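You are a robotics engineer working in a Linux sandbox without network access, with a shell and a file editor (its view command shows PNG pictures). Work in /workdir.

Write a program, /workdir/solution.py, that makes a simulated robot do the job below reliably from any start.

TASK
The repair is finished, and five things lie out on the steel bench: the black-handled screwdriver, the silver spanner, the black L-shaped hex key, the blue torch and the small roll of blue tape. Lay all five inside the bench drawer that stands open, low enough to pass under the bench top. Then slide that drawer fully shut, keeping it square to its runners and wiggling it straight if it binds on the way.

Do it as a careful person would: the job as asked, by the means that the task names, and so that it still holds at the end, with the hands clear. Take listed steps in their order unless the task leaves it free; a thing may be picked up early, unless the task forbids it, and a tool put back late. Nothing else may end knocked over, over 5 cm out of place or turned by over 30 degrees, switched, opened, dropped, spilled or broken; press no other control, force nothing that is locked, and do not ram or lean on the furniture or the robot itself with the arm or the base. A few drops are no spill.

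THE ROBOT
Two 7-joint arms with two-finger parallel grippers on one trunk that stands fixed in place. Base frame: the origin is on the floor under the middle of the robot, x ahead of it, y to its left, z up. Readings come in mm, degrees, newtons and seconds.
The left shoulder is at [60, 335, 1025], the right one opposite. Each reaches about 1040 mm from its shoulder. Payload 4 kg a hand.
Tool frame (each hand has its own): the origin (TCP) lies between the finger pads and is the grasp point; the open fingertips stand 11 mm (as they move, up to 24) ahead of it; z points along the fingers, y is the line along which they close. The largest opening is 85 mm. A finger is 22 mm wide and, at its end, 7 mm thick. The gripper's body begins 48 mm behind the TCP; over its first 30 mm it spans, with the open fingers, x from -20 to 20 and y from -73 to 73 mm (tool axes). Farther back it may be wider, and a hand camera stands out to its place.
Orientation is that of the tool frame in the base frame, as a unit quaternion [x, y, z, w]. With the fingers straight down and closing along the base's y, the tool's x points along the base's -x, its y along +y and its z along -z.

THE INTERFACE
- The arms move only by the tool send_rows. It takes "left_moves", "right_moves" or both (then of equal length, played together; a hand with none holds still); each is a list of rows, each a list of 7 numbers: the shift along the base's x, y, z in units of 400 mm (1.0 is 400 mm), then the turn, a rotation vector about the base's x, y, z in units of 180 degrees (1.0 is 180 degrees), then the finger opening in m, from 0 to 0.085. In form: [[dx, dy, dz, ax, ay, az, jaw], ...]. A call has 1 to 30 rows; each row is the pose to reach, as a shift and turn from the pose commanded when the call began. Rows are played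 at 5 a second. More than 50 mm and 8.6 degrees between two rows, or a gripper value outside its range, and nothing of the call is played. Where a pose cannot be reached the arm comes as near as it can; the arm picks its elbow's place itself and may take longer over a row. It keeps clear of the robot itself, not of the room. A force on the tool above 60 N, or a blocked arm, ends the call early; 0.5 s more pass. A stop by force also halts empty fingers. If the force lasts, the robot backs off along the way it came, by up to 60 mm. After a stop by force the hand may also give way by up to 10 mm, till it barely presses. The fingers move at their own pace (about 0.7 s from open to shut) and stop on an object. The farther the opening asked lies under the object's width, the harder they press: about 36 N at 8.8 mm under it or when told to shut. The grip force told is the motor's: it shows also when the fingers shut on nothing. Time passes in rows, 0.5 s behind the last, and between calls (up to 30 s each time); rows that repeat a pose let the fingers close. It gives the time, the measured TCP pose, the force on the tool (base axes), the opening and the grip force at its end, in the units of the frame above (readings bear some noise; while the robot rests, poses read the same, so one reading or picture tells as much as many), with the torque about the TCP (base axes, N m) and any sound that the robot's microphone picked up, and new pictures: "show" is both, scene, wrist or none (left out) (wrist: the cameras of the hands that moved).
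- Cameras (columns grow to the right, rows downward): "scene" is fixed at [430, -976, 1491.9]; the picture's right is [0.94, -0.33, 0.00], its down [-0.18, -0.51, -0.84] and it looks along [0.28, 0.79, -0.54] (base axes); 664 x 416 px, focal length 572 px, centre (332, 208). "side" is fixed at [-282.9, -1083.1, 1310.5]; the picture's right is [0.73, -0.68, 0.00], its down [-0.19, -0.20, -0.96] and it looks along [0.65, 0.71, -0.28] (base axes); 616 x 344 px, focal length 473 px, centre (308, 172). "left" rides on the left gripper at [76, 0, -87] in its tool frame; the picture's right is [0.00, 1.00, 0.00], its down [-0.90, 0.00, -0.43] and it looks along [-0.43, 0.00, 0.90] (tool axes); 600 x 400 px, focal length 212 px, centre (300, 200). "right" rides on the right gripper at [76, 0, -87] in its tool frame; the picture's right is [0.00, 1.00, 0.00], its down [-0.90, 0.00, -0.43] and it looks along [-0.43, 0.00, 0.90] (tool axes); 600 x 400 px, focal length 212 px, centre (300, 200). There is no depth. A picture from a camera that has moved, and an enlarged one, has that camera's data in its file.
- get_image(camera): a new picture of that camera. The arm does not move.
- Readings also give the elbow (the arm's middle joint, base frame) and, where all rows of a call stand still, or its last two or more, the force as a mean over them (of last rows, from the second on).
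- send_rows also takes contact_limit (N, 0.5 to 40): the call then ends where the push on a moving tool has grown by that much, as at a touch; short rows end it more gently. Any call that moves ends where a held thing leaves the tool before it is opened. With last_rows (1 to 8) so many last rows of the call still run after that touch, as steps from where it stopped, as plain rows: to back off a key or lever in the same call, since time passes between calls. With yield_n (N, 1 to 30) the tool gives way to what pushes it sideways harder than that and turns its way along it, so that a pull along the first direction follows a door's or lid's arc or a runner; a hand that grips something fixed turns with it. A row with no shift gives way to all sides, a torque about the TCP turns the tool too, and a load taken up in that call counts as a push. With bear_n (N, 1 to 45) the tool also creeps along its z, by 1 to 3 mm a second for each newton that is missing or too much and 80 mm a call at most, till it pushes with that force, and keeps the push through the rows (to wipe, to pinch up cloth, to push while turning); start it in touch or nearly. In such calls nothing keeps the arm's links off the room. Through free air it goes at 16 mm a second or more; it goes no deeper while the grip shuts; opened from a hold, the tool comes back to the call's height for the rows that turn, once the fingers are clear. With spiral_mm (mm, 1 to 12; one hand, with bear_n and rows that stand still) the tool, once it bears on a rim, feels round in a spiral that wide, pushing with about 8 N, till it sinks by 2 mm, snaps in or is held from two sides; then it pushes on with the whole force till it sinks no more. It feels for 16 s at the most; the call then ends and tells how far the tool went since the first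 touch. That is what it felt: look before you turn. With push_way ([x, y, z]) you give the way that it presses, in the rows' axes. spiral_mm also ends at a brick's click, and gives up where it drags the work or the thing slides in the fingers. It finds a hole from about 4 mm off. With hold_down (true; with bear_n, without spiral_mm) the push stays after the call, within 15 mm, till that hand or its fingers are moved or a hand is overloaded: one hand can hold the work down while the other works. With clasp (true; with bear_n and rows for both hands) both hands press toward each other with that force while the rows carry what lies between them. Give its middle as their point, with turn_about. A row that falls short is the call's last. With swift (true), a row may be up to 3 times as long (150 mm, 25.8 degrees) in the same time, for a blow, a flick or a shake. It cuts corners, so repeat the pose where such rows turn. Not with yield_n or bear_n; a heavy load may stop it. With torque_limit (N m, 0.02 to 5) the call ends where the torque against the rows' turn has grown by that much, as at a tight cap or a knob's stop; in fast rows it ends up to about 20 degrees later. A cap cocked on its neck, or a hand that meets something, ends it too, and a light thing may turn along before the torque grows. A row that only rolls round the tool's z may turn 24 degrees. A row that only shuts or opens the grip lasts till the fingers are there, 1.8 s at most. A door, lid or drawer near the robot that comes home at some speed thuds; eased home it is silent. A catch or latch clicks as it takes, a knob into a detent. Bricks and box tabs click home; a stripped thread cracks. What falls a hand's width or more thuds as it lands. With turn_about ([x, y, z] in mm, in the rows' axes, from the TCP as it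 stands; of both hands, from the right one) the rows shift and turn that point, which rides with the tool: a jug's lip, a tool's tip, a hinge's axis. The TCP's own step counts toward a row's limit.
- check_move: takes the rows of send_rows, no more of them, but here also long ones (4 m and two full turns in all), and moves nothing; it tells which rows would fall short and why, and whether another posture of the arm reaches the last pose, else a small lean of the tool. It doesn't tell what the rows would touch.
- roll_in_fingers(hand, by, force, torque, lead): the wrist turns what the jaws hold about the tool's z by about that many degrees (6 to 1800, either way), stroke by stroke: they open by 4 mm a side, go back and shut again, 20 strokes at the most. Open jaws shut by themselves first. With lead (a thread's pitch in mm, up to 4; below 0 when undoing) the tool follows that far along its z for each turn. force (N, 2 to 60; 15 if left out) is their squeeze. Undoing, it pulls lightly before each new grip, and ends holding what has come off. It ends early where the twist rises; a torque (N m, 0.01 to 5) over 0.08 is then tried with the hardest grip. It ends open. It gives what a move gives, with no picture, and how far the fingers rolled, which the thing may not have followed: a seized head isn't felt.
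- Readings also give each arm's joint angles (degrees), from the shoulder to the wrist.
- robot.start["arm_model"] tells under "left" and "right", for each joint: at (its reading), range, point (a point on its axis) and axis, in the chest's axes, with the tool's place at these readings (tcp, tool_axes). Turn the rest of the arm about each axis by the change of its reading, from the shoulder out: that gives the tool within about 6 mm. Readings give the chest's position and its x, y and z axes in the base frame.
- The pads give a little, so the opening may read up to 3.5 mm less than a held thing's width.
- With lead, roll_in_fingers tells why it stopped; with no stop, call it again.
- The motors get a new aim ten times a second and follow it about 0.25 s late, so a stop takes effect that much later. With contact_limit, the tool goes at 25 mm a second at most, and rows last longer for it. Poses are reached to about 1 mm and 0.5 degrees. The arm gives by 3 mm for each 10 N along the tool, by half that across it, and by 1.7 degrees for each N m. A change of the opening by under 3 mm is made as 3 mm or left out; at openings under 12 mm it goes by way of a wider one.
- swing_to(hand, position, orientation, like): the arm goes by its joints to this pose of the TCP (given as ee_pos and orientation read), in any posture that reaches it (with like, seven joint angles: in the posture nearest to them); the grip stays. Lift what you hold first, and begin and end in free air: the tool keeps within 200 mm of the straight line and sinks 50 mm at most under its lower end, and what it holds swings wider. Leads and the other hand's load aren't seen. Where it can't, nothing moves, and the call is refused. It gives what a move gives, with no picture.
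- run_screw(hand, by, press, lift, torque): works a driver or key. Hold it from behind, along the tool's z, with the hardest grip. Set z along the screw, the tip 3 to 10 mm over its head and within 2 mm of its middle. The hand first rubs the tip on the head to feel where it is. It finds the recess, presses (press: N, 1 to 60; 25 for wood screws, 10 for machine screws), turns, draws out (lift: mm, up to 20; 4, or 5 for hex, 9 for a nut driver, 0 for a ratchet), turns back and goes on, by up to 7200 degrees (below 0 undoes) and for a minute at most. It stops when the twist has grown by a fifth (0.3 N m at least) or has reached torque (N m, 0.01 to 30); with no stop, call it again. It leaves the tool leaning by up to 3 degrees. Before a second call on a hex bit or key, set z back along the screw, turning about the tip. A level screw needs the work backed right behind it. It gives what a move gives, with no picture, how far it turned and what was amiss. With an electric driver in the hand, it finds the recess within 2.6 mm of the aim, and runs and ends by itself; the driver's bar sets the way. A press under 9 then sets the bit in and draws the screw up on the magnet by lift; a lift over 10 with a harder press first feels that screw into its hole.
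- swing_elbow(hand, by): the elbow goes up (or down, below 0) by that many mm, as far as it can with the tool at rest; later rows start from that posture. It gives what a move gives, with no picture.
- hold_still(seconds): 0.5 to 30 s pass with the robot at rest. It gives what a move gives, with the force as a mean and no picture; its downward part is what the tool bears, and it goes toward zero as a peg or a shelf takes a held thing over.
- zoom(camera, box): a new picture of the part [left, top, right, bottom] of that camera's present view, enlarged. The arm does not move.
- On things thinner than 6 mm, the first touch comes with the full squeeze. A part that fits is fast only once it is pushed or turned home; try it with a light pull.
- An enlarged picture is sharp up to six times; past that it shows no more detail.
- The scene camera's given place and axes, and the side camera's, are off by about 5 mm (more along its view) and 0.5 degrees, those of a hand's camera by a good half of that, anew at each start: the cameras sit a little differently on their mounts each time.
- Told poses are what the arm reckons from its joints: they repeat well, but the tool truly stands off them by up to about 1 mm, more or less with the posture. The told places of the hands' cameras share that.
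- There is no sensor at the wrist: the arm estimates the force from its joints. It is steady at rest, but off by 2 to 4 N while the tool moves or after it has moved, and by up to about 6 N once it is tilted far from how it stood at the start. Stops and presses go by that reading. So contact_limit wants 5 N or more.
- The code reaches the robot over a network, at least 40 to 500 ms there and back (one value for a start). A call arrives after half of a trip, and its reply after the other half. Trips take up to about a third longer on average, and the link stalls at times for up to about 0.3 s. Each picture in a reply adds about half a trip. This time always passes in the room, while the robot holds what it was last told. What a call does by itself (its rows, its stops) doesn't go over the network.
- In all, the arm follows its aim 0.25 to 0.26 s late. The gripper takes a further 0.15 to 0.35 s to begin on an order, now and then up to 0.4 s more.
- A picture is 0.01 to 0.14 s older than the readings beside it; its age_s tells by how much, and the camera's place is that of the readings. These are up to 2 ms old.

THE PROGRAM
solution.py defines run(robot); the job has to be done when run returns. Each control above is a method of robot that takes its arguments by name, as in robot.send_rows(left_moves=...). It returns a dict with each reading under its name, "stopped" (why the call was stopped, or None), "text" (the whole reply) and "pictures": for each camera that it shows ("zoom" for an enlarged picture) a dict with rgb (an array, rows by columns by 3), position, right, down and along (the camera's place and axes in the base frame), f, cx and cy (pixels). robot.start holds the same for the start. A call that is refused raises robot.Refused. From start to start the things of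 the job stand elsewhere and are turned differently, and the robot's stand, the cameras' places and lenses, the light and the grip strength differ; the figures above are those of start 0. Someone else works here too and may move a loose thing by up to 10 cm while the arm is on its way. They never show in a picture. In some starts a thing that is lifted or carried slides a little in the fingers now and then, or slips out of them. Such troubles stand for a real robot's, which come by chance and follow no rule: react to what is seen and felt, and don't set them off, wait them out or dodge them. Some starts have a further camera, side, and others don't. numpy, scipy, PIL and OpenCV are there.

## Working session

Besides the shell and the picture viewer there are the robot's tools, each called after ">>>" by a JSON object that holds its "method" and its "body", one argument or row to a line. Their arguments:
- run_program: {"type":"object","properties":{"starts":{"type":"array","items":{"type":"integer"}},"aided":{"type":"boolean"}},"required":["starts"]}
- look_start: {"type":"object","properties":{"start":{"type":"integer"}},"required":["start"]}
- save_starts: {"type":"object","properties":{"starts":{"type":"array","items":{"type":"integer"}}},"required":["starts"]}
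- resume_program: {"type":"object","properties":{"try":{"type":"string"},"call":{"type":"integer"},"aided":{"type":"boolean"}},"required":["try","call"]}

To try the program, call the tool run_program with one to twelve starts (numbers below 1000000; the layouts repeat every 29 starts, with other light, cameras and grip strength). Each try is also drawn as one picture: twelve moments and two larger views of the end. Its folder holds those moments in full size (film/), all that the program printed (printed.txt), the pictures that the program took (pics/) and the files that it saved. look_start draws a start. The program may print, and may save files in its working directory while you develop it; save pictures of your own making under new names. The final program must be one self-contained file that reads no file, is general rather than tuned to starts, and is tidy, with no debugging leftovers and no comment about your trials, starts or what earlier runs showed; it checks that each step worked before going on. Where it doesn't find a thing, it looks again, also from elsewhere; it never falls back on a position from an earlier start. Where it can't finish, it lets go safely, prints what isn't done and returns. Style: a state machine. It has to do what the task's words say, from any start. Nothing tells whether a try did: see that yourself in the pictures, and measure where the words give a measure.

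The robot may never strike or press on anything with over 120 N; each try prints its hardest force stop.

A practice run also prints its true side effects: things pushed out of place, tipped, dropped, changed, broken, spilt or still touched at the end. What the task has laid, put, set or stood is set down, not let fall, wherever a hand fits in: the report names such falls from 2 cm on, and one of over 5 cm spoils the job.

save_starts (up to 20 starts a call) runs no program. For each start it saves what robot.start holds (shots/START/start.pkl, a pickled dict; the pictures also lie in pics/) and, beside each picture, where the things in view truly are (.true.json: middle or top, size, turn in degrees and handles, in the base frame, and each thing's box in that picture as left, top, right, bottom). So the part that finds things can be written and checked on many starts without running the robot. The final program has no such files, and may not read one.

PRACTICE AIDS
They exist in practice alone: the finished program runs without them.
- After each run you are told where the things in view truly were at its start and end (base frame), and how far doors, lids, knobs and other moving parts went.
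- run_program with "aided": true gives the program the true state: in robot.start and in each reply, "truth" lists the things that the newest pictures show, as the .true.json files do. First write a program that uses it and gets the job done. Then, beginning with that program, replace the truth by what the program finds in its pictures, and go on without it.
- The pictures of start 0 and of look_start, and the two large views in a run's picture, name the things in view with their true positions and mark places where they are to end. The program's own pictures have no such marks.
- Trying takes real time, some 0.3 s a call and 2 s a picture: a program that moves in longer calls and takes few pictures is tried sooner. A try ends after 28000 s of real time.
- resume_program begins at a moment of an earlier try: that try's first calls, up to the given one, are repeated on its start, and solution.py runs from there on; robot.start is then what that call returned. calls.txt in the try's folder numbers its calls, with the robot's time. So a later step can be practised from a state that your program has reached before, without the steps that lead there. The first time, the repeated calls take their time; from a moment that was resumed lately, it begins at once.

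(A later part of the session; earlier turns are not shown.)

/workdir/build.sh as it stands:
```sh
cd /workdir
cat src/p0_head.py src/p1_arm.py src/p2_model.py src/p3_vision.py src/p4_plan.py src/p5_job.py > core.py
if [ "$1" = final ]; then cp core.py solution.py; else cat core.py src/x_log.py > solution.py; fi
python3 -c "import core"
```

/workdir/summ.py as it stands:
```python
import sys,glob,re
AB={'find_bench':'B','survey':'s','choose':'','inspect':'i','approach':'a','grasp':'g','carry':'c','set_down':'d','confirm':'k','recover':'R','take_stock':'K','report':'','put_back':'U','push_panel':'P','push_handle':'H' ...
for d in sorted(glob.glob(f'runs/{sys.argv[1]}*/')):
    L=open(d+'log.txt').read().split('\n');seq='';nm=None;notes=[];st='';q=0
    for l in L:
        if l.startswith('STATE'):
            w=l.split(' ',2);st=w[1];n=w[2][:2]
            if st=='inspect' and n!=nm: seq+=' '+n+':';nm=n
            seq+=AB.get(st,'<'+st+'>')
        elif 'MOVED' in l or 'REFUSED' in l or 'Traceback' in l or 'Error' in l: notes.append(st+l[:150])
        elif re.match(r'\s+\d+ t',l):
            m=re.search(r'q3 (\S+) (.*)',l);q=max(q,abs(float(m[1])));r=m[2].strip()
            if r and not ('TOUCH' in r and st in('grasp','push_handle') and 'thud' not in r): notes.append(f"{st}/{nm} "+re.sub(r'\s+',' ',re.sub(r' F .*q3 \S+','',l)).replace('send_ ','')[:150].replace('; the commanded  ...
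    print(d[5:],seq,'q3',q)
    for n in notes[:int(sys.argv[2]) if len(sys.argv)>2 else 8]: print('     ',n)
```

```bash
cd /workdir; cat src/p4_plan.py
```

```text
# ---------------------------------------------------------------- planning

STAND_OFF, LIFT, LIFT_MARGIN = 45.0, 62.0, 18.0
ROOMY = 7.0
DETOUR = 90.0
# The thick, long things share a row along the drawer's front; the others share one by the bench.
ROWS = (("screwdriver", "torch"), ("spanner", "hex key", "tape"))


def gap_to_things(points, things):
    """The least room between these points and the things, over them or beside them."""
    gap = 99.0
    for thing in things:
        body = thing.body
        near = points[(points[:, 2] < body[:, 2].max() + 30.0)
                      & (np.hypot(*(points - thing.middle)[:, :2].T) < thing.shape.reach + 30.0)]
        if len(near):
            gap = min(gap, np.maximum(cdist(near[:, :2], body[:, :2]), near[:, 2:] - body[:, 2]).min())
    return float(gap)


def gap_to_clutter(points, bench):
    x, y, z = bench.into(points).T
    return float(min(np.max([back - x, low - y, y - high, z - CLUTTER_Z], 0).min() for back, low, high in CLUTTER))


def gaps_in_drawer(local, opening, spots):
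    """For points (bench axes) let straight down at each spot (x, y): the least room to slab, panel and walls."""
    gaps = np.full(len(spots), 99.0)
    for axis, sign, limit, top in ((0, 1, 0.0, TOP_Z), (0, -1, opening - PANEL_BACK_X, PANEL_Z),
                                   (0, -1, opening - INSIDE_X, WALL_Z), (1, 1, INSIDE_HALF, WALL_Z),
                                   (1, -1, INSIDE_HALF, WALL_Z)):
        low = local[local[:, 2] < top + 8.0]
        if len(low):
            gaps = np.minimum(gaps, limit - (sign * low[:, axis]).max() - sign * spots[:, axis])
    return gaps


def hand_at(position, axes, opening):
    fingers, body = hand_points(float(np.round(opening)))
    return fingers @ axes.T + position, body @ axes.T + position


class Grip:
    """One way for one arm to take a thing, as deep as the surface under it allows."""

    def __init__(self, arm, thing, hold, turn, pitch, roll, play):
        self.arm, self.thing, self.hold, self.turn, self.pitch, self.roll = arm, thing, hold, turn, pitch, roll
        self.opening = min(85.0, hold.width + 2 * play)
        self.axes = tool_down(thing.frame.yaw + hold.along + turn, pitch, roll)
        across, sideways, sinking = np.abs(self.axes[2])
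        room = hold.height - (0.4 if thing.shape.flat else 2.5) - 10.0 * across
        self.ahead = max([5.0] + [tip_reach(w) - (room - (w / 2 + 7.0) * sideways) / sinking
                                  for w in (hold.width, self.opening)])
        self.depth = tip_reach(hold.width) - self.ahead + 10.0 * across
        self.position = thing.frame.out([hold.x, hold.y, thing.level + hold.height]) - self.ahead * self.axes[:, 2]
        self.above = self.position - STAND_OFF * self.axes[:, 2]
        self.firm = hold.balanced and abs(pitch) <= 20.0 and (thing.shape.flat or self.depth > 6.5)
        self.gap = self.cost = 0.0

    def carrying(self, frame, level):
        """The tool's pose when the thing, so held, lies at `frame`; a sideways lean is taken out on the way."""
        axes = tool_down(frame.yaw + self.hold.along + self.turn, self.pitch, self.roll if not self.firm else 0.0)
        return frame.out([self.hold.x, self.hold.y, level + self.hold.height]) - self.ahead * axes[:, 2], axes

    @property
    def key(self):
        return self.thing.shape.name, self.hold.x, self.turn

    @property
    def release(self):
        return min(85.0, self.hold.width + 11.0)


def plan_grips(thing, arms, others, bench, misses):
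    """Yield the grips that are in reach and clear of everything, the best first."""
    shape, options = thing.shape, []
    rolls = (0,) if shape.name == "tape" else (0, 4, -4, 8, -8) if shape.flat else (0, 6, -6, 12, -12, 18, -18, 24, -24)
    for (rank, hold), turn, pitch, roll in product(enumerate(shape.holds), shape.turns,
                                                   (0, 10, -10, 20, 30, 40, 50, 58), rolls):
        for play in (12.0, 7.0):
            grip = Grip(None, thing, hold, turn, pitch, roll, play)
            if grip.depth < (-0.5 if shape.flat else 2.5):
                continue
            for arm in arms:
                stretch = max(arm.stretch(grip.position, grip.axes), arm.stretch(grip.above, grip.axes))
                if stretch < 730.0:
                    cost = (8.0 * rank + 0.7 * abs(pitch) + (2.5 if shape.flat else 1.2) * abs(roll) + 3.0 * (12.0 - play)
                            + 0.4 * max(stretch - 705.0, 0.0) + 0.01 * stretch + 15.0 * (not grip.firm)
                            + abs(arm.spin(grip.position, grip.axes)) / 30.0 + 3.0 * arms.index(arm)
                            + 6.0 * misses[grip.key])
                    options.append((cost, arm, (hold, turn, pitch, roll, play)))
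    tight = []
    for cost, arm, choice in sorted(options, key=lambda option: option[0]):
        grip = Grip(arm, thing, *choice)
        grip.cost = cost
        if not (arm.reaches(grip.position, grip.axes, 730.0) and arm.reaches(grip.above, grip.axes, 730.0)):
            continue
        fingers, body = hand_at(grip.position, grip.axes, grip.opening)
        if body[:, 2].min() < thing.level + 8.0 or gap_to_things(body, [thing]) < 4.0:
            continue
        points = np.vstack([fingers, body, fingers - 20.0 * grip.axes[:, 2]])
        if thing.level < TOP_Z:
            fixed = gaps_in_drawer(bench.into(points), bench.opening, np.zeros((1, 2)))[0] - 3.0
        else:
            fixed = gap_to_clutter(points, bench)
        grip.gap = min(gap_to_things(points, others), fixed)
        if grip.gap >= ROOMY:
            yield grip
        elif fixed > 2.0 and grip.gap > 0.5:
            tight.append(grip)
    yield from sorted(tight, key=lambda g: -g.gap)


def shares_of_row(name, laid, lying, arms, bench):
    """For each order of the things in this one's row: (its y, how ill that order suits the others)."""
    shares = []
    for order in permutations(next(row for row in ROWS if name in row)):
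        lengths = np.array([shapes()[other][0].length for other in order])
        gap = (2 * INSIDE_HALF - lengths.sum()) / (len(order) + 1.6)
        ys = dict(zip(order, -INSIDE_HALF + np.cumsum(lengths + gap) + 0.3 * gap - lengths / 2))
        cost = 0.0
        for other in set(order) - {name}:
            if other in laid:
                cost += 0.6 * max(abs(bench.into(laid[other].middle)[1] - ys[other]) - 15.0, 0.0)
            elif other in lying:
                arm = min(arms, key=lambda a: np.linalg.norm(lying[other].middle - a.shoulder))
                cost += 0.1 * max(np.hypot(*(bench.out([-90.0, ys[other], 0.0]) - arm.shoulder)[:2]) - 620.0, 0.0)
        shares.append((ys[name], cost))
    return np.array(shares)


def gaps_to_laid(local, spots, laid, bench):
    """For points (bench axes) put at each spot (x, y): the least room to the things in the drawer."""
    gaps = np.full(len(spots), 99.0)
    for thing in laid:
        body = bench.into(thing.body)
        low = local[local[:, 2] < body[:, 2].max() + 5.0]
        low = np.unique(np.round(low[:, :2] / 4.0), axis=0) * 2.0
        free = np.ones((400, 400), np.uint8)
        for x, y in body[:, :2] / 2.0 + 200.0:
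            cv2.circle(free, (int(y), int(x)), 1, 0, -1)
        room = 2.0 * cv2.distanceTransform(free, cv2.DIST_L2, 3)
        cells = np.clip((spots[:, None] / 2.0 + low + 200.0).astype(int), 0, 399)
        gaps = np.minimum(gaps, room[cells[..., 0], cells[..., 1]].min(1))
    return gaps


def plan_slot(grip, laid, lying, arms, bench, shunned=()):
    """Where in the drawer the thing, so held, can be let straight down: (cost, a Thing there), or None."""
    shape = grip.thing.shape
    shares = shares_of_row(shape.name, laid, lying, arms, bench)
    row_x = INSIDE_X - bench.opening + 70.0 if shape.name in ROWS[0] else -60.0
    grid = np.meshgrid(np.arange(-bench.opening, -30.0, 3.0), np.arange(-192.0, 193.0, 6.0))
    everywhere = np.stack(grid, -1).reshape(-1, 2)
    options = []
    for yaw in np.arange(-180.0, 180.0, 15.0):
        frame = Frame(0.0, 0.0, yaw - grip.hold.along - grip.turn)
        position, axes = grip.carrying(frame, FLOOR_Z)
        body = Thing(shape, frame, FLOOR_Z).body
        hand = np.vstack(hand_at(position, axes, grip.release))
        gaps = np.minimum(gaps_in_drawer(hand, bench.opening, everywhere),
                          gaps_in_drawer(body, bench.opening, everywhere) - 3.0)
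        spots, gaps = everywhere[gaps > 5.0], gaps[gaps > 5.0]
        crowding = gaps_to_laid(np.vstack([hand, body * [1, 1, 0] + FLOOR_Z * UP]), spots, laid.values(), bench)
        off_row, off_share = np.abs(spots[:, 0] + position[0] - row_x), np.abs(spots[:, 1:] - shares[:, 0])
        costs = (0.5 * off_row + 3.0 * np.maximum(off_row - 28.0, 0.0)
                 + (0.4 * off_share + 1.2 * np.maximum(off_share - 18.0, 0.0) + shares[:, 1]).min(1, initial=999.0)
                 + 6.0 * np.maximum(10.0 - gaps, 0.0) + 4.0 * np.maximum(8.0 - crowding, 0.0) ** 1.5
                 + (0.05 if shape.name == "tape" else 0.7) * abs(abs(yaw) - 90.0))
        for spot in shunned:
            costs += 60.0 * (np.hypot(*(spots - spot).T) < 30.0)
        options += zip(costs, spots, [frame.yaw] * len(spots))
    best = None
    for cost, spot, yaw in sorted(options, key=lambda option: option[0]):
        if best is not None and cost >= best[0]:
            break
        frame = bench.shifted(*spot, yaw)
        position, axes = grip.carrying(frame, FLOOR_Z)
        if all(grip.arm.reaches(position + rise * UP, axes) for rise in (TOP_Z + LIFT - FLOOR_Z, 0.0)):
            cost += abs(grip.arm.spin(position, axes)) / 40.0
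            if best is None or cost < best[0]:
                best = cost, Thing(shape, frame, FLOOR_Z)
    return best


def plan_nearer(grip, others, bench):
    """A free place on the top, near enough for an upright grip, to bring a far thing to; or None."""
    thing, arm = grip.thing, grip.arm
    options = []
    for x, y, turn in product(np.arange(50.0, 400.0, 20.0), np.arange(-290.0, 500.0, 20.0), (0, 25, -25, 50, -50)):
        middle = bench.out([x, y, 0.0])
        out = np.hypot(*(middle - arm.shoulder)[:2])
        way = np.linalg.norm(middle - thing.frame.origin)
        if way > 30.0:
            options.append((way + 3.0 * max(out - 690.0, 0.0) + 0.7 * abs(turn), middle, turn))
    for _, middle, turn in sorted(options, key=lambda option: option[0])[:1500]:
        place = Thing(thing.shape, Frame(*middle[:2], thing.frame.yaw + turn), TOP_Z)
        x, y, _ = bench.into(place.body).T
        if x.min() < 12.0 or y.min() < BENCH_END_Y + 15.0 or gap_to_clutter(place.body, bench) < 40.0:
            continue
        position, axes = grip.carrying(place.frame, TOP_Z)
        points = np.vstack([*hand_at(position, axes, grip.opening), place.body * [1, 1, 0] + TOP_Z * UP])
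        if (arm.reaches(position, axes) and gap_to_things(points, others) > 22.0
                and gap_to_clutter(points, bench) > 7.0):
            return place
    return None


class Rake:
    """One way to draw a thing toward an arm, with the fingertips set down behind it."""

    def __init__(self, arm, thing, hold, direction, pitch, opening):
        self.arm, self.thing, self.opening, self.pitch = arm, thing, opening, pitch
        self.axes = tool_down(direction, pitch)
        self.line = Frame(*thing.frame.out([hold.x, hold.y, 0.0])[:2], direction)
        body = self.line.into(thing.body)
        self.touched = [body[np.abs(body[:, 1] - side * (opening / 2 + 3.5)) < 5.0] for side in (1, -1)]
        self.position = self.above = self.end = None
        self.gap = 0.0

    def set_behind(self):
        """Find the nearest place behind the thing where the hand comes down clear of it. True if it is in reach."""
        touched = np.vstack(self.touched)
        height = 0.3 if self.thing.shape.flat else 0.5 * (touched[:, 2].min() - TOP_Z)
        corner = tip_reach(self.opening) * self.axes[:, 2] - 11.0 * self.axes[:, 0]
        for behind in np.arange(6.0, 70.0, 4.0):
            self.position = self.line.out([touched[:, 0].max() + behind, 0.0, TOP_Z + height]) - corner
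            self.above = self.position + STAND_OFF * UP
            if not all(self.arm.reaches(position, self.axes, 731.0) for position in (self.position, self.above)):
                return False
            if gap_to_things(np.vstack(hand_at(self.position, self.axes, self.opening)), [self.thing]) > 4.5:
                return True
        return False


def plan_rake(thing, arms, others, bench):
    """A rake for a thing that no grip reaches, and about where it will leave the thing; or None."""
    options = []
    for arm, hold, veer, pitch, opening in product(arms, thing.shape.holds, range(-45, 46, 15),
                                                   (20, 30, 40, 50, 58, 65), (60.0, 20.0)):
        rake = Rake(arm, thing, hold, heading(thing.middle - arm.shoulder) + veer, pitch, opening)
        if not (all(len(part) for part in rake.touched) and rake.set_behind()):
            continue
        hand = np.vstack(hand_at(rake.position, rake.axes, opening))
        if hand[:, 2].min() < TOP_Z - 1.0 or gap_to_clutter(hand, bench) < 3.0:
            continue
        for pull in (130.0, 90.0, 50.0):
            way = -pull * rake.line.axes[:, 0]
            place = Thing(thing.shape, Frame(*(thing.frame.origin + way)[:2], thing.frame.yaw), TOP_Z)
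            x, y, _ = bench.into(place.middle)
            swept = np.vstack([points + k * way for points in (hand, thing.body) for k in (0.0, 0.3, 0.6, 1.0)])
            rake.gap = gap_to_things(swept, others)
            if x > 70.0 and y > BENCH_END_Y + 70.0 and gap_to_things(hand, others) > 4.0:
                rake.end = rake.position + way
                askew = abs(rake.touched[0][:, 0].max() - rake.touched[1][:, 0].max()) / (opening + 7.0)
                cost = (40.0 * askew + 0.3 * (pitch + abs(veer) - opening - pull) + 50.0 * (rake.gap < ROOMY)
                        + 0.5 * abs(hold.x - thing.shape.holds[0].x))
                options.append((cost, rake, place))
                break
    return min(options, key=lambda option: option[0])[1:] if options else None


def plan_move(name, lying, laid, arms, bench, misses):
    """The best grip for this thing and the place it goes to with that grip, or None.

    The place is in the drawer or, for a thing that lies too far off for a good grip, nearer on the top.
    """
    others = [thing for other, thing in lying.items() if other != name]
    best, tried = (np.inf, None, None), set()
    for grip in islice(plan_grips(lying[name], arms, others, bench, misses), 200):
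        if best[1] is not None and (grip.gap < ROOMY or grip.cost + 30.0 >= best[0]):
            break
        kind = grip.arm.name, grip.hold, grip.pitch, grip.firm, grip.turn if name != "tape" else 0.0
        if kind in tried:
            continue
        tried.add(kind)
        slot = plan_slot(grip, laid, lying, arms, bench) if grip.firm else None
        if slot is not None and grip.cost + slot[0] < best[0]:
            best = grip.cost + slot[0], grip, slot[1]
        if grip.cost + DETOUR < best[0] and (grip.pitch > 0 or not grip.firm):
            place = plan_nearer(grip, others, bench)
            best = best if place is None else (grip.cost + DETOUR, grip, place)
    return best[1:] if best[1] is not None else plan_rake(lying[name], arms, others, bench)


def plan_look(target, distance, yaws, arms):
    """(arm, position, axes) that shows the target well from about this far and as upright as can be; or None."""
    sight = CAMERA_IN_TOOL + distance * np.array([-0.2, 0.0, 0.98])
    options = []
    for (rank, arm), (order, yaw), lean in product(enumerate(arms), enumerate(yaws), range(0, 51, 5)):
        outward = rot_z(heading(target - arm.shoulder)) @ [0.0, -np.radians(lean), 0.0]
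        axes = Rotation.from_rotvec(outward).as_matrix() @ tool_down(yaw)
        position = target - axes @ sight
        if position[2] > TOP_Z + 85.0 and arm.reaches(position, axes):
            options.append((lean + 12.0 * rank + 8.0 * order, arm, position, axes))
    return min(options, key=lambda option: option[0])[1:] if options else None


def plan_carry(grip, place, others, bench):
    """Poses from the grip to over the place: off the top's edges, and no higher than the things on the way ask."""
    start = grip.position + (TOP_Z - grip.thing.level) * UP
    end, end_axes = grip.carrying(place.frame, TOP_Z)
    stops = [(start, grip.axes)]
    if place.level < grip.thing.level:
        inward = bench.out(np.maximum(bench.into(start), [100.0, BENCH_END_Y + 90.0, 0.0]))
        before_drawer = bench.out([100.0, np.clip(bench.into(end)[1], -130.0, 130.0), end[2]])
        stops += [(inward, grip.axes)] if np.linalg.norm(inward - start) > 15.0 else []
        stops += [(before_drawer, grip.axes), (before_drawer, end_axes)]
    stops.append((end, end_axes))
    track = np.vstack([np.linspace(a, b, 20) for (a, _), (b, _) in zip(stops, stops[1:])])[:, :2]
    radius = grip.thing.shape.reach + abs(grip.hold.x) + 30.0
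    tops = [other.body[:, 2].max() - TOP_Z for other in others if cdist(track, other.body[:, :2]).min() < radius]
    lift = max([14.0] + tops) + LIFT_MARGIN
    return [(grip.arm.pulled_in(position + lift * UP, axes, 730.0 if k == 0 else 724.0), axes)
            for k, (position, axes) in enumerate(stops)]


def panel_pose(bench, side, opening):
    """The tool holding the drawer's front by the middle of its top edge."""
    return bench.out([PANEL_X + 12.0 - opening, 0.0, PANEL_Z - 15.0]), bench.axes @ tool_down(90.0 * side)


def handle_pose(bench, side, opening):
    """The tool holding the handle's bar in its fingertips; it leans back farther as it nears the bench."""
    axes = bench.axes @ tool_down(90.0 * side, 0.0, -side * np.interp(opening, [60.0, 130.0], [55.0, 35.0]))
    return bench.out([HANDLE_X - opening, 0.0, HANDLE_Z]) - 12.0 * axes[:, 2], axes


def plan_pushes(pose_of, bench, arms, goal):
    """Each (arm, its pose for an opening) that can slide the drawer to the opening `goal`, the easiest first."""
    options = []
    for (rank, arm), side in product(enumerate(arms), (1, -1)):
        poses = [pose_of(bench, side, opening) for opening in np.linspace(bench.opening, goal, 5)]
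        if all(arm.reaches(*pose) for pose in poses):
            strain = max(np.abs(arm.joints(*pose)[[0, 5, 6]] * [1.0, 1.0, 0.6]).max() for pose in poses)
            options.append((strain + 10.0 * rank, arm, partial(pose_of, bench, side)))
    return [option[1:] for option in sorted(options, key=lambda option: option[0])]


class Bench(Frame):
    """The bench's frame, with how far its drawer stands open."""

    def __init__(self, frame, opening):
        super().__init__(*frame.origin[:2], frame.yaw)
        self.opening = opening
```

```bash
cd /workdir; cat src/p5_job.py; cat src/x_log.py
```

```text
# ---------------------------------------------------------------- the job

ORDER = ("screwdriver", "spanner", "hex key", "tape", "torch")
TOP_BOX = np.array([-10.0, 530.0, BENCH_END_Y - 5.0, 630.0])
# Views of the top: x and y of the spot looked at, the distance, and the camera's side.
STATIONS = ((220, -150, 400, 0), (220, 230, 400, 0), (120, 40, 330, 90), (100, 330, 300, -90), (300, 420, 330, 0),
            (380, 60, 330, 0), (380, -200, 330, 0), (100, -240, 300, 90))
TRAVEL_Z = 905.0
HALF_WAY = 130.0
BENCH_SURE = 0.17
MOST_TRIES = 12


class Job:
    """The state machine. Each state is a method that checks its own result and returns the next state."""

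    def __init__(self, robot):
        self.link = Link(robot)
        self.arms = [Arm(self.link, name) for name in HANDS]
        self.arm = self.bench = None
        self.lying, self.laid = {}, {}
        self.fell_inside = set()
        self.name = self.grip = self.place = None
        self.holding = self.shut = False
        self.tries, self.misses = Counter(), Counter()
        self.shunned = []
        self.stations = cycle(STATIONS)

    def run(self):
        state = self.find_bench
        while state is not None:
            state = self.enter(state)

    def enter(self, state):
        try:
            return state()
        except self.link.robot.Refused as refusal:
            print(f"A call in the state {state.__name__} was refused: {refusal}")
            if state == self.finish:
                return self.report
            return self.finish if self.holding or self.spent("refusals", 3) else self.choose

    def spent(self, what, most):
        """Count one more try of something; True once there were too many."""
        self.tries[what] += 1
        return self.tries[what] > most

    @property
    def missing(self):
        return [name for name in ORDER if name not in self.lying and name not in self.laid]

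    @property
    def arms_by_turn(self):
        return sorted(self.arms, key=lambda arm: arm is not self.arm)

    def plan(self, name):
        return plan_move(name, self.lying, self.laid, self.arms_by_turn, self.bench, self.misses)

    def still_holds(self):
        self.holding = self.holding and self.arm.reading("width") > max(1.5, 0.4 * self.grip.hold.width)
        return self.holding

    # ------------------------------------------------------------ moving

    @staticmethod
    def rise(arm, height=TRAVEL_Z):
        if arm.position[2] < height - 5.0:
            arm.move(arm.pulled_in(np.append(arm.position[:2], height), arm.axes))

    def fly(self, arm, position, axes):
        """Take the empty hand to a pose high over the things; by the joints where the plain way fails."""
        self.rise(arm)
        upright = tool_down(split_axes(arm.axes)[0])
        if arm.axes[2, 2] > -0.8 and arm.reaches(arm.position, upright):
            arm.move(arm.position, upright)
        if arm.move(position, axes, arc=True):
            self.rise(arm, 1010.0)
            arm.swing(arm.pulled_in(np.append(position[:2], max(position[2], 1010.0)), axes), axes)
            arm.move(position, axes, arc=True)

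    def park(self, arm):
        position, axes = arm.shoulder + rot_z(65.0 * arm.side) @ [460.0, 0.0, 20.0], tool_down(65.0 * arm.side)
        if not arm.is_at(position, axes, 30.0, 20.0):
            self.fly(arm, position, axes)
        if abs(arm.reading("joint angles")[2]) > 30.0:
            arm.swing(position, axes)

    def travel(self, arm, position, axes, jaw=85.0):
        """Take the empty hand to a pose, passing over the things, with the other arm parked. True if it got there."""
        if arm is not self.arm:
            self.park(next(other for other in self.arms if other is not arm))
            self.arm = arm
        self.rise(arm)
        arm.jaw = jaw
        self.fly(arm, arm.pulled_in(np.append(position[:2], max(position[2], TRAVEL_Z)), axes, 730.0), axes)
        arm.raise_elbow()
        for _ in range(2):
            if not arm.is_at(position, axes, 2.0, 1.0):
                arm.move(position, axes, step=25.0, settle=1)
        return arm.is_at(position, axes)

    def carry_to(self, position, axes, step=16.0):
        """Move the held thing to a pose. True if it got there and is still held."""
        for _ in range(2):
            stopped = self.arm.move(position, axes, step=step, turn=6.0)
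            if not stopped or not self.still_holds():
                break
            self.arm.raise_elbow()
        return self.still_holds() and self.arm.is_at(position, axes, 6.0, 3.0)

    def let_go(self):
        self.arm.set_jaw(self.grip.release)
        self.holding = False
        self.arm.move(self.arm.pulled_in(self.arm.position + 40.0 * UP, self.arm.axes, 730.0), step=10.0)
        self.rise(self.arm)

    # ------------------------------------------------------------ looking

    def look(self, target, distance, yaws, arms=None):
        """A hand's picture of the target, or None if no hand gets there."""
        view = plan_look(target, distance, yaws, arms or self.arms_by_turn)
        if view is None:
            return None
        self.travel(*view)
        return self.link.picture(self.arm.name)

    def look_at_drawer(self, bench, side, arms=None):
        return self.look(bench.out([-110.0, 0.0, 750.0]), 330.0, [bench.yaw + 90.0 * side], arms)

    def measure_bench(self, guess):
        """The bench from two opposite views of its drawer, whose camera errors cancel; None if it isn't there."""
        fits = []
        for side in (1, -1):
            picture = self.look_at_drawer(guess, side, [self.arm] if fits else None)
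            if picture is not None:
                frame, opening, score = fit_bench(picture, guess, 30.0)
                if score < BENCH_SURE:
                    return None
                fits.append([*guess.into(frame.origin)[:2], wrap(frame.yaw - guess.yaw), opening])
        if not fits:
            return None
        *pose, opening = np.mean(fits, 0)
        return Bench(guess.shifted(*pose), opening)

    def spot_on_top(self, picture, box=TOP_BOX):
        """The things not yet in the drawer that this picture shows on the top."""
        if picture is None:
            return {}
        found = find_things([name for name in ORDER if name not in self.laid], picture, self.bench, box, TOP_Z)
        return {name: thing for name, thing in found.items() if thing.score >= SURE[name]}

    def spot_in_drawer(self, names, side):
        """Look into the drawer for these things, on its floor or on one another, and note how far it is open."""
        picture, spotted = self.look_at_drawer(self.bench, side), {}
        if picture is None:
            return spotted
        _, opening, score = fit_bench(picture, self.bench, 5.0)
        if score >= BENCH_SURE and abs(opening - self.bench.opening) > 7.0:
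            self.bench.opening = opening
        for rise in (0.0, 22.0):
            if len(spotted) < len(names):
                found = find_in_drawer(names, picture, self.bench, rise)
                spotted = {**{name: thing for name, thing in found.items() if thing.score >= SURE[name]}, **spotted}
        return spotted

    # ------------------------------------------------------------ states: finding

    def find_bench(self):
        if self.spent("find bench", 4):
            return self.finish
        pictures = self.link.robot.start["pictures"]
        if self.tries["find bench"] > 1:
            for arm in self.arms:
                turn = arm.side * (70.0 - 20.0 * self.tries["find bench"])
                self.fly(arm, arm.shoulder + rot_z(turn) @ [500.0, 0.0, 100.0], tool_down(turn, 15.0))
            self.arm = None
            pictures = {camera: self.link.picture(camera) for camera in pictures}
        for guess in guess_benches(pictures):
            self.bench = self.measure_bench(guess)
            if self.bench is not None:
                return self.survey
        return self.find_bench

    def survey(self):
        """Look over the top from one place after another till every thing is accounted for."""
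        for x, y, distance, side in islice(self.stations, len(STATIONS)):
            if not self.missing:
                break
            yaws = self.bench.yaw + np.array([side, -side or 90.0])
            for name, thing in self.spot_on_top(self.look(self.bench.out([x, y, TOP_Z]), distance, yaws)).items():
                if name not in self.lying or thing.score > self.lying[name].score:
                    self.lying[name] = thing
        return self.choose

    def choose(self):
        """Take the next thing that has room for the fingers; tight ones wait for their neighbours to go."""
        if self.bench is None:
            return self.find_bench
        plans = []
        for name in ORDER:
            plan = self.plan(name) if name in self.lying and self.tries[name] < MOST_TRIES else None
            if plan is not None:
                plans.append((min(plan[0].gap, ROOMY), name, plan))
                if plan[0].gap >= ROOMY:
                    break
        if not plans:
            return self.take_stock
        _, self.name, (self.grip, self.place) = max(plans, key=lambda option: option[0])
        return self.inspect

    def inspect(self):
        """Look at the chosen thing from near by and plan its grip afresh."""
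        if self.spent(self.name, MOST_TRIES):
            return self.choose
        before, yaw = self.lying[self.name], split_axes(self.grip.axes)[0]
        arms = sorted(self.arms, key=lambda arm: arm is not self.grip.arm)
        picture = self.look(before.middle, 230.0, yaw + np.array([0.0, 180.0, 90.0, -90.0]), arms)
        x, y, _ = self.bench.into(before.middle)
        box = np.clip([x - 190.0, x + 190.0, y - 190.0, y + 190.0], TOP_BOX[[0, 0, 2, 2]], TOP_BOX[[1, 1, 3, 3]])
        found = self.spot_on_top(picture, box)
        self.lying.update({name: thing for name, thing in found.items() if thing.slant < 45.0 or name == self.name})
        if self.name not in found:
            del self.lying[self.name]
            return self.survey
        plan = self.plan(self.name)
        if plan is None:
            return self.choose
        self.grip, self.place = plan
        if np.linalg.norm(found[self.name].middle - before.middle) > 45.0:
            return self.inspect
        return self.draw_near if isinstance(self.grip, Rake) else self.approach

    # ------------------------------------------------------------ states: moving one thing

    def draw_near(self):
        """Set the fingertips down behind a thing that is too far for a grip, and draw it nearer."""
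        rake, arm = self.grip, self.grip.arm
        if self.travel(arm, rake.above, rake.axes, rake.opening):
            arm.feel_to(rake.position, rake.axes, 5.0)
            arm.move(np.append(rake.end[:2], arm.position[2] + 0.5), rake.axes, step=5.0, contact_limit=12.0)
            arm.move(arm.position + rake.line.axes @ [8.0, 0.0, STAND_OFF], rake.axes, step=10.0)
            self.lying[self.name] = self.place
        return self.inspect

    def approach(self):
        """Bring the open fingers over the thing and see that it still lies between them."""
        grip = self.grip
        if not self.travel(grip.arm, grip.above, grip.axes):
            self.misses[grip.key] += 3
            return self.inspect
        seen = refit(grip.thing, self.link.picture(self.arm.name))
        return self.grasp if seen.score >= 0.7 * SURE[self.name] else self.inspect

    def grasp(self):
        """Lower the fingers, for a flat thing till they touch the top, and shut them; the width must be the thing's."""
        arm, grip = self.arm, self.grip
        arm.set_jaw(grip.opening)
        if arm.feel_to(grip.position, grip.axes, 6.0, 4.0 if grip.thing.shape.flat else 0.0) < 2.5:
            arm.set_jaw(0.0)
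            if abs(arm.reading("width") - grip.hold.width) < 3.0 + 0.08 * grip.hold.width:
                self.holding, self.shunned = True, []
                return self.carry
            arm.set_jaw(grip.opening)
        self.misses[grip.key] += 1
        arm.move(grip.above, grip.axes, step=15.0)
        return self.inspect

    def carry(self):
        """Take the thing over its place, keeping over the top or the drawer all the way."""
        others = [thing for name, thing in self.lying.items() if name != self.name]
        for leg, (position, axes) in enumerate(plan_carry(self.grip, self.place, others, self.bench)):
            if not self.carry_to(position, axes, 16.0 if leg else 10.0):
                return self.put_back if self.holding else self.recover
        return self.set_down

    def set_down(self):
        """Lower the thing till it rests and let it go. Where it meets something too early, try another place."""
        arm, grip, over = self.arm, self.grip, self.arm.position
        position, axes = grip.carrying(self.place.frame, self.place.level)
        short = arm.feel_to(position, axes, 8.0)
        if not self.still_holds() and short > 18.0:
            return self.recover
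        if self.place.level == TOP_Z:
            self.let_go()
            self.lying[self.name] = self.place
            return self.choose
        if short <= (18.0 if len(self.shunned) < 2 else 46.0):
            self.let_go()
            self.laid[self.name] = self.place
            del self.lying[self.name]
            return self.confirm
        self.shunned.append(self.bench.into(self.place.middle)[:2])
        slot = plan_slot(grip, self.laid, self.lying, self.arms, self.bench, self.shunned)
        if self.carry_to(over, axes) and slot is not None and len(self.shunned) < 4:
            self.place = slot[1]
            position, axes = grip.carrying(self.place.frame, FLOOR_Z)
            if self.carry_to(np.append(position[:2], over[2]), axes):
                return self.set_down
        return self.put_back if self.holding else self.recover

    def put_back(self):
        """This grip doesn't get the thing to its place: return it to where it lay, to take it another way."""
        grip = self.grip
        self.misses[grip.key] += 3
        over = grip.arm.pulled_in(grip.position + LIFT * UP, grip.axes, 730.0)
        if not (self.carry_to(np.append(self.arm.position[:2], over[2]), self.arm.axes) and self.carry_to(over, grip.axes)):
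            return self.finish if self.holding else self.recover
        self.arm.feel_to(grip.position, grip.axes, 8.0)
        self.let_go()
        return self.inspect

    def confirm(self):
        """See how the things lie in the drawer now."""
        side = np.sign(wrap(split_axes(self.arm.axes)[0] - self.bench.yaw)) or 1.0
        self.laid.update(self.spot_in_drawer(list(self.laid), side))
        return self.choose

    def recover(self):
        """The thing has left the fingers: look for it on the top near by, then in the drawer."""
        print(f"The {self.name} slipped out of the fingers.")
        x, y, _ = self.bench.into(self.arm.position)
        self.let_go()
        del self.lying[self.name]
        target, yaw = self.bench.out([max(x, 60.0), y, TOP_Z]), split_axes(self.arm.axes)[0]
        self.lying.update(self.spot_on_top(self.look(target, 300.0, yaw + np.array([0.0, 90.0, -90.0, 180.0]))))
        for side in (1, -1):
            if self.name in self.missing:
                self.laid.update(self.spot_in_drawer([*self.laid, self.name], side))
        if x < 0.0:
            self.fell_inside.add(self.name)
        return self.survey

    def take_stock(self):
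        """Before the drawer is shut: see each thing in it, and search the top for any that doesn't show."""
        if self.lying:
            return self.finish
        seen = {}
        for side in (1, -1):
            if len(seen) < len(ORDER):
                seen.update(self.spot_in_drawer(ORDER, side))
        self.fell_inside |= set(self.laid)
        self.laid = seen
        if self.missing and not self.spent("take stock", 2):
            return self.survey
        return self.push_panel if self.fell_inside.issuperset(self.missing) else self.finish

    # ------------------------------------------------------------ states: shutting the drawer

    def wiggle(self, position, axes):
        """Ease the held drawer back a little and rock it from side to side, ending square."""
        across = self.bench.axes[:, 1]
        self.arm.play([(position + 2.0 * k * across, rot_z(2.5 * k) @ axes)
                       for k in (0, 0, 1, 1, 0, -1, -1, 0, 1, 0, -1, 0, 0)])

    def slide(self, pose_at, goal, step=4.0):
        """Slide the held drawer in along its runners to the opening `goal`. True if it got there."""
        arm, bench = self.arm, self.bench
        for newtons in (18.0, 22.0, 26.0, 30.0, 35.0, 40.0):
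            stopped = arm.move(*pose_at(goal), step=step, contact_limit=newtons)
            bench.opening = goal + float((pose_at(goal)[0] - arm.position) @ bench.axes[:, 0])
            if bench.opening < goal + 4.0:
                return True
            if stopped in (None, FELL_SHORT):
                return False
            self.wiggle(*pose_at(bench.opening + 6.0))
        return False

    def take_hold(self, pose_of, goal, stand_off, jaw):
        """Shut the fingers on the drawer, each try in another way. Gives the pose for an opening, or None."""
        pushes = plan_pushes(pose_of, self.bench, self.arms_by_turn if not self.tries[pose_of] else self.arms, goal)
        self.tries[pose_of] += 1
        if not pushes:
            return None
        arm, pose_at = pushes[(self.tries[pose_of] - 1) % len(pushes)]
        position, axes = pose_at(self.bench.opening)
        if self.travel(arm, position - stand_off * axes[:, 2], axes, jaw) and arm.feel_to(position, axes, 10.0) < 4.0:
            arm.set_jaw(0.0)
            if 5.0 < arm.reading("width") < 32.0:
                return pose_at
        return None

    def leave_drawer(self, jaw):
        self.arm.set_jaw(jaw)
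        self.arm.move(self.arm.position - 65.0 * self.arm.axes[:, 2], step=12.0)
        self.rise(self.arm)

    def push_panel(self):
        """Take the drawer's front by the middle of its top edge and slide it half way in."""
        if self.bench.opening < HALF_WAY + 12.0:
            return self.push_handle
        if self.tries[panel_pose] >= 4:
            return self.finish
        pose_at = self.take_hold(panel_pose, HALF_WAY, 60.0, 55.0)
        if pose_at is not None:
            self.slide(pose_at, HALF_WAY)
        self.leave_drawer(45.0)
        return self.push_panel

    def push_handle(self):
        """Take the handle by its middle and ease the drawer home, till it stops where it is shut."""
        if self.tries[handle_pose] >= 5:
            return self.finish
        bench, pose_at = self.bench, self.take_hold(handle_pose, 0.0, 60.0, 32.0)
        if pose_at is not None and all(bench.opening < goal or self.slide(pose_at, goal) for goal in (60.0, 12.0)):
            for newtons in (10.0, 16.0, 22.0):
                before, stopped = bench.opening, self.arm.move(*pose_at(-14.0), step=0.8, contact_limit=newtons)
                bench.opening = float((pose_at(0.0)[0] - self.arm.position) @ bench.axes[:, 0])
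                self.shut = stopped not in (None, FELL_SHORT) and bench.opening < 4.0 and before - bench.opening < 2.0
                if self.shut:
                    break
        self.leave_drawer(28.0)
        return self.finish if self.shut else self.push_handle

    # ------------------------------------------------------------ states: ending

    def finish(self):
        """Put down what is still held and take both hands clear."""
        if self.holding and self.still_holds():
            level = TOP_Z if self.bench.into(self.arm.position)[0] > 0.0 else FLOOR_Z
            height = self.grip.position[2] - TOP_Z
            self.arm.feel_to(np.append(self.arm.position[:2], level + height), self.arm.axes, 8.0)
            self.let_go()
        for arm in self.arms_by_turn:
            self.park(arm)
        return self.report

    def report(self):
        unseen = [name for name in ORDER if name not in self.laid]
        undone = [f"the {name} is not {'seen ' * (name in self.fell_inside)}in the drawer" for name in unseen]
        undone += [] if self.shut else ["the drawer is not shut"]
        print(f"Not done: {'; '.join(undone)}." if undone else "All five things are in the drawer and it is shut.")


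def run(robot):
    Job(robot).run()


import pickle, time, traceback
np.set_printoptions(suppress=True)
_log = open('log.txt', 'w')
def L(*a): _log.write(' '.join(map(str, a)) + '\n'); _log.flush()
TN = {'screwdriver':'cross screwdriver','spanner':'spanner','hex key':'hex key','tape':'insulating tape','torch':'torch'}
class Proxy:
    def __init__(s, r):
        s.r = r; s.start = r.start; s.Refused = r.Refused; s.n = 0; s.T = {}; s.job = None; s.state = ''; s.upd(r.start)
    def upd(s, o):
        for t in o.get('truth') or []:
            old = s.T.get(t['name'])
            if old and 'centre' in t and t['name'] in TN.values() and s.state in ('approach', 'inspect', 'survey') and t['centre'][2] > 790 and s.job.tries['c', t['name']] == 0:
                d = np.array(t['centre']) - old['centre']
                if np.linalg.norm(d) > 15: L('  MOVED', s.state, t['name'], old['centre'], d.round(), round(wrap(t['yaw'] - old['yaw'])), 'out', [round(np.hypot(*(t['centre'] - a.shoulder)[:2])) for a in s.job.arms])
            s.T[t['name']] = t
    def __getattr__(s, k):
        f = getattr(s.r, k)
        def g(**kw):
            s.n += 1
            try: o = f(**kw)
            except s.Refused as e:
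                L('  REFUSED', s.n, k, e); raise
            s.upd(o); j = s.job
            if k in ('get_image', 'zoom'):
                p = list(o['pictures'].values())[0]
                b = j.bench
                pickle.dump(dict(pic=p, truth=dict(s.T), fresh=[t['name'] for t in o.get('truth') or []], state=s.state, name=j.name, laid=list(j.laid), bench=b and (*b.origin[:2], b.yaw, b.opening)), open(f'p{s.n:03d}_{s.state}.pkl', 'wb'))
                L('  ', s.n, k)
            else:
                h = 'left' if 'left_moves' in kw or kw.get('hand') == 'left' else 'right'
                p = np.array(o[h + '_ee_pos']); p = j.bench.into(p) if j.bench else p
                rows = kw.get(h + '_moves', [])
                L('  ', s.n, f"t{o['time_s']:.0f}", k[:5], h[0], len(rows), kw.get('contact_limit', ''), p.round(1), 'w', o[h + '_width'], 'F', o[h + '_ft_force'], 'q3', o[h + '_joint angles'][2], (o['stopped'] or '').replace('the force on the tool changed by as much as was asked','TOUCH').replace('stopped in ','').split('; the commanded')[0][:110], o.get('heard') or '')
            return o
        return g
class Dev(Job):
    def enter(s, st):
        r = s.link.robot; r.state = st.__name__; t = time.process_time()
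        L('STATE', st.__name__, s.name or '')
        if st.__name__ in ('grasp', 'draw_near'): s.tries['c', TN[s.name]] += 1
        nx = super().enter(st)
        if st.__name__ in ('inspect', 'survey', 'confirm', 'recover', 'take_stock'):
            o = []
            for n, th in list(s.lying.items()) + list(s.laid.items()):
                tr = r.T.get(TN[n]); e = th.frame.into(np.array(tr['centre'])).round(0)[:2] if tr else ''
                o.append(f"{n[:2]}{'*' if n in s.laid else ''} {th.score:.2f} {s.bench.into(th.middle)[:2].round(0)} {e}")
            L('  SEEN', ' | '.join(o))
        if st.__name__ == 'inspect' and isinstance(s.grip, Rake):
            g = s.grip; L('  RAKE', g.arm.name, g.pitch, g.opening, s.bench.into(g.position).round(1), s.bench.into(g.end).round(1))
        elif st.__name__ == 'inspect' and s.grip:
            g = s.grip; L('  GRIP', g.arm.name, 'hold', g.hold.x, 'turn', g.turn, 'pitch', g.pitch, 'roll', g.roll, 'open', g.opening, 'firm', g.firm, 'gap', round(g.gap), 'pos', s.bench.into(g.position).round(1), 'place', s.bench.into(s.place.middle).round(), round(wrap(s.place.frame.yaw - s.bench.yaw)))
        if time.process_time() - t > 4: L('  CPU', round(time.process_time() - t, 1))
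        return nx
_refit = refit
def refit(thing, picture):
    t = _refit(thing, picture); L('  REFIT', round(t.score, 2), thing.frame.into(t.frame.origin)[:2].round(1), round(wrap(t.frame.yaw - thing.frame.yaw), 1)); return t
def run(robot):
    r = Proxy(robot); j = Dev(r); r.job = j
    try: j.run()
    except Exception:
        L(traceback.format_exc()); raise
```

```bash
cd /workdir; sh build.sh
```

```text
(no output)
```

>>> {"method": "run_program", "body": {
  "starts": [6,9,13,14,17,18],
  "aided": true
}}

```text
start 6: the program ran to its end; ended at 511 s after 203 calls; force stops 0; side effects: none; picture: runs/012_start6/film.png
truly, at the start (base frame, mm): hex key middle [607.0, -364.0, 803.0], turned 150.0 degrees; inside of the right bench drawer top [470.0, -48.0, 639.0], turned -90.0 degrees; cross screwdriver middle [733.0, 141.0, 815.0], turned 98.0 degrees; spanner middle [521.0, -138.0, 804.0], turned 87.0 degrees; insulating tape middle [629.0, 225.0, 809.0], turned -47.0 degrees; torch middle [798.0, -104.0, 822.0], turned 102.0 degrees; right bench drawer middle [368.0, -48.0, 673.0], slid to 260.0 (shut 0.0, open 340.0)
truly, at the end (base frame, mm): hex key middle [657.0, -187.0, 642.0], turned -90.0 degrees; cross screwdriver middle [594.0, -134.0, 654.0], turned 91.0 degrees; spanner middle [642.0, -30.0, 643.0], turned 90.0 degrees; insulating tape middle [650.0, 95.0, 648.0], turned -167.0 degrees; torch middle [596.0, 62.0, 661.0], turned -89.0 degrees; right bench drawer middle [628.0, -48.0, 673.0], slid to -0.0 (shut 0.0, open 340.0)
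truly, parts that move: right bench drawer slides from 0 (shut) to 340 (open) mm: 260 at the start, -0 to 260 on the way, -0 at the end; left bench drawer slides from 0 (shut) to 340 (open) mm: 0 at the start, 0 to 0 on the way, 0 at the end
The spanner slipped out of the fingers.
All five things are in the drawer and it is shut.

start 9: the program ran to its end; ended at 373 s after 182 calls; force stops 0; side effects: none; picture: runs/012_start9/film.png
truly, at the start (base frame, mm): hex key middle [683.0, 349.0, 803.0], turned -10.0 degrees; inside of the right bench drawer top [543.0, 404.0, 639.0], turned -45.0 degrees; cross screwdriver middle [391.0, 747.0, 815.0], turned 116.0 degrees; spanner middle [617.0, 588.0, 804.0], turned 24.0 degrees; insulating tape middle [776.0, 611.0, 809.0], turned -31.0 degrees; torch middle [887.0, 388.0, 822.0], turned 115.0 degrees; right bench drawer middle [471.0, 333.0, 673.0], slid to 260.0 (shut 0.0, open 340.0)
truly, at the end (base frame, mm): hex key middle [582.0, 630.0, 642.0], turned -44.0 degrees; cross screwdriver middle [700.0, 426.0, 654.0], turned -46.0 degrees; spanner middle [745.0, 453.0, 643.0], turned -43.0 degrees; insulating tape middle [636.0, 548.0, 648.0], turned -89.0 degrees; torch middle [560.0, 558.0, 661.0], turned 122.0 degrees; right bench drawer middle [655.0, 516.0, 673.0], slid to 0.0 (shut 0.0, open 340.0); sponge middle [255.0, 1103.0, 816.0]
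truly, parts that move: right bench drawer slides from 0 (shut) to 340 (open) mm: 260 at the start, 0 to 260 on the way, 0 at the end
The hex key slipped out of the fingers.
All five things are in the drawer and it is shut.

start 13: the program ran to its end; ended at 459 s after 213 calls; force stops 0; side effects: tool hex key tipped; picture: runs/012_start13/film.png
truly, at the start (base frame, mm): hex key middle [570.0, -299.0, 803.0], turned -62.0 degrees; inside of the right bench drawer top [470.0, -48.0, 639.0], turned -90.0 degrees; cross screwdriver middle [703.0, 255.0, 815.0], turned 34.0 degrees; spanner middle [624.0, 18.0, 804.0], turned 136.0 degrees; insulating tape middle [515.0, 208.0, 809.0], turned -180.0 degrees; torch middle [748.0, -236.0, 822.0], turned 173.0 degrees; right bench drawer middle [368.0, -48.0, 673.0], slid to 260.0 (shut 0.0, open 340.0)
truly, at the end (base frame, mm): hex key middle [632.0, -183.0, 642.0], turned -90.0 degrees; cross screwdriver middle [594.0, -142.0, 654.0], turned -91.0 degrees; spanner middle [643.0, -31.0, 643.0], turned 90.0 degrees; insulating tape middle [641.0, 100.0, 648.0], turned 105.0 degrees; torch middle [584.0, 68.0, 661.0], turned -76.0 degrees; right bench drawer middle [628.0, -48.0, 673.0], slid to 0.0 (shut 0.0, open 340.0)
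truly, parts that move: right bench drawer slides from 0 (shut) to 340 (open) mm: 260 at the start, 0 to 260 on the way, 0 at the end
The hex key slipped out of the fingers.
The hex key slipped out of the fingers.
The hex key slipped out of the fingers.
All five things are in the drawer and it is shut.

start 14: the program ran to its end; ended at 495 s after 220 calls; force stops 0; side effects: none; picture: runs/012_start14/film.png
truly, at the start (base frame, mm): hex key middle [733.0, -324.0, 803.0], turned -126.0 degrees; inside of the right bench drawer top [670.0, -48.0, 639.0], turned -90.0 degrees; cross screwdriver middle [761.0, 366.0, 815.0], turned -91.0 degrees; spanner middle [752.0, -124.0, 804.0], turned 94.0 degrees; insulating tape middle [755.0, 214.0, 809.0], turned -99.0 degrees; torch middle [985.0, -101.0, 822.0], turned 178.0 degrees; right bench drawer middle [568.0, -48.0, 673.0], slid to 260.0 (shut 0.0, open 340.0)
truly, at the end (base frame, mm): hex key middle [858.0, -182.0, 642.0], turned -90.0 degrees; cross screwdriver middle [795.0, 47.0, 654.0], turned 90.0 degrees; spanner middle [842.0, -25.0, 643.0], turned 91.0 degrees; insulating tape middle [850.0, 98.0, 648.0], turned 142.0 degrees; torch middle [795.0, -145.0, 660.0], turned -92.0 degrees; right bench drawer middle [828.0, -48.0, 673.0], slid to 0.0 (shut 0.0, open 340.0)
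truly, parts that move: right bench drawer slides from 0 (shut) to 340 (open) mm: 260 at the start, 0 to 260 on the way, 0 at the end
The torch slipped out of the fingers.
The torch slipped out of the fingers.
All five things are in the drawer and it is shut.

start 17: the program ran to its end; ended at 505 s after 240 calls; force stops 0; side effects: none; picture: runs/012_start17/film.png
truly, at the start (base frame, mm): hex key middle [753.0, -133.0, 803.0], turned -57.0 degrees; inside of the right bench drawer top [670.0, 52.0, 639.0], turned -90.0 degrees; cross screwdriver middle [885.0, 419.0, 815.0], turned 8.0 degrees; spanner middle [707.0, 21.0, 804.0], turned 50.0 degrees; insulating tape middle [974.0, 234.0, 809.0], turned -139.0 degrees; torch middle [960.0, -95.0, 822.0], turned 53.0 degrees; right bench drawer middle [568.0, 52.0, 673.0], slid to 260.0 (shut 0.0, open 340.0)
truly, at the end (base frame, mm): hex key middle [862.0, -82.0, 642.0], turned -90.0 degrees; cross screwdriver middle [795.0, 144.0, 654.0], turned 91.0 degrees; spanner middle [846.0, 153.0, 643.0], turned 91.0 degrees; insulating tape middle [841.0, 14.0, 648.0], turned 142.0 degrees; torch middle [793.0, -54.0, 661.0], turned -76.0 degrees; right bench drawer middle [828.0, 52.0, 673.0], slid to 0.0 (shut 0.0, open 340.0)
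truly, parts that move: right bench drawer slides from 0 (shut) to 340 (open) mm: 260 at the start, -0 to 260 on the way, 0 at the end; tare button slides from 0 (shut) to 2 (open) mm: -0 at the start, -0 to -0 on the way, -0 at the end
The hex key slipped out of the fingers.
The hex key slipped out of the fingers.
The tape slipped out of the fingers.
All five things are in the drawer and it is shut.

start 18: the program ran to its end; ended at 407 s after 192 calls; force stops 0; side effects: none; picture: runs/012_start18/film.png
truly, at the start (base frame, mm): hex key middle [788.0, -210.0, 803.0], turned -170.0 degrees; inside of the right bench drawer top [620.0, 2.0, 639.0], turned -90.0 degrees; cross screwdriver middle [677.0, 232.0, 815.0], turned 83.0 degrees; spanner middle [708.0, -54.0, 804.0], turned 80.0 degrees; insulating tape middle [970.0, 88.0, 809.0], turned 162.0 degrees; torch middle [949.0, -213.0, 822.0], turned 154.0 degrees; right bench drawer middle [518.0, 2.0, 673.0], slid to 260.0 (shut 0.0, open 340.0)
truly, at the end (base frame, mm): hex key middle [783.0, -139.0, 642.0], turned 90.0 degrees; cross screwdriver middle [743.0, 95.0, 654.0], turned 92.0 degrees; spanner middle [797.0, 108.0, 643.0], turned 91.0 degrees; insulating tape middle [804.0, -36.0, 648.0], turned 23.0 degrees; torch middle [744.0, -100.0, 661.0], turned -91.0 degrees; right bench drawer middle [778.0, 2.0, 673.0], slid to 0.0 (shut 0.0, open 340.0)
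truly, parts that move: right bench drawer slides from 0 (shut) to 340 (open) mm: 260 at the start, -0 to 260 on the way, 0 at the end; left bench drawer slides from 0 (shut) to 340 (open) mm: 0 at the start, 0 to 0 on the way, 0 at the end
All five things are in the drawer and it is shut.
```

```bash
cd /workdir; python3 summ.py 012 10
```

```text
012_start13/ Bs sc:iagcdk sp:iagcdk he:iagcRsiagcRsiagcRsiagcdk ta:iagcdk to:iagcdkKPPHF q3 45.3
      carry/he  77 t178 r 9 [ 100.8 -203.2 855.7] w 0.0 row 5 (right hand): the held thing left the tool 
      carry/he  93 t205 r 7 [ 149. -212.1 885.4] w 0.0 row 7 (right hand): the held thing left the tool 
      carry/he  108 t227 r 5 [ 99.6 -129.4 855.5] w 0.0 row 5 (right hand): the held thing left the tool 
      set_down/ta  154 t319 l 6 8.0 [-79.7 150. 666.5] w 60.0 row 5 (left hand): TOUCH 
      push_handle/to  205 t438 r 16 10.0 [-11.4 0.2 696.6] w 9.7 thud
012_start14/ Bs sc:iagcdk sp:iagcdk he:iagcdk ta:iagcdk to:iagcdiiagcRsiagcRsiagcdkKPPHF q3 70.2
      set_down/to  128 t316 r 5 8.0 [ 44.8 -222.2 855. ] w 0.0 row 3 (right hand): TOUCH 
      set_down/to  129 t317 r 5 8.0 [ 43.9 -222.2 849.4] w 0.0 row 4 (right hand): TOUCH 
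      set_down/to  130 t319 r 4 8.0 [ 44.4 -221.5 846.3] w 0.0 row 4 (right hand): TOUCH 
      carry/to  150 t352 r 16 [ 100. -111.7 858.9] w 0.0 row 11 (right hand): the held thing left the tool 
      carry/to  165 t374 r 4 [ 116.3 -122.7 859.6] w 0.0 row 4 (right hand): the held thing left the tool 
012_start17/ Bs sc:iagcdk sp:iagcdk he:iagcRsiagcRsiagiagcdk ta:iagcRsiagcdk to:iagcdiagcdkKPPHF q3 71.2
      carry/he  69 t150 r 4 [ 84.9 -201.7 853.8] w 0.0 row 4 (right hand): the held thing left the tool 
      grasp/he  98 t193 r 3 [ 101. -172. 831.3] w 0.0 row 3 (right hand): the held thing left the tool 
      carry/ta  137 t279 l 15 [ 79.6 230. 855.3] w 49.7 row 15 (left hand): the held thing left the tool 
012_start18/ Bs sc:iagcdk sp:iagcdk he:iagcdk ta:iagcdiagcdk to:iagcdiagcdkKPPHF q3 67.4
012_start6/ Bs sc:iagcdk sp:iagisiagcRsiagcdk he:iagcdk ta:iagcdk to:iagcdkKPPHF q3 53.7
      carry/sp  75 t188 r 12 [ 15.3 24. 856.6] w 0.0 row 6 (right hand): the held thing left the tool 
      set_down/to  168 t416 r 5 8.0 [-129.6 106.2 673.3] w 28.4 row 5 (right hand): TOUCH 
      set_down/to  169 t418 r 4 8.0 [-129.4 106.6 673.2] w 28.4 row 4 (right hand): TOUCH 
012_start9/ Bs sc:iagcdk sp:iagiiagcdk he:iagcRsiagcdk ta:iagcdk to:iagcdkKPPHF q3 67.5
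      carry/he  83 t169 l 6 [100.7 129.8 856.8] w 0.0 row 4 (left hand): the held thing left the tool 
```

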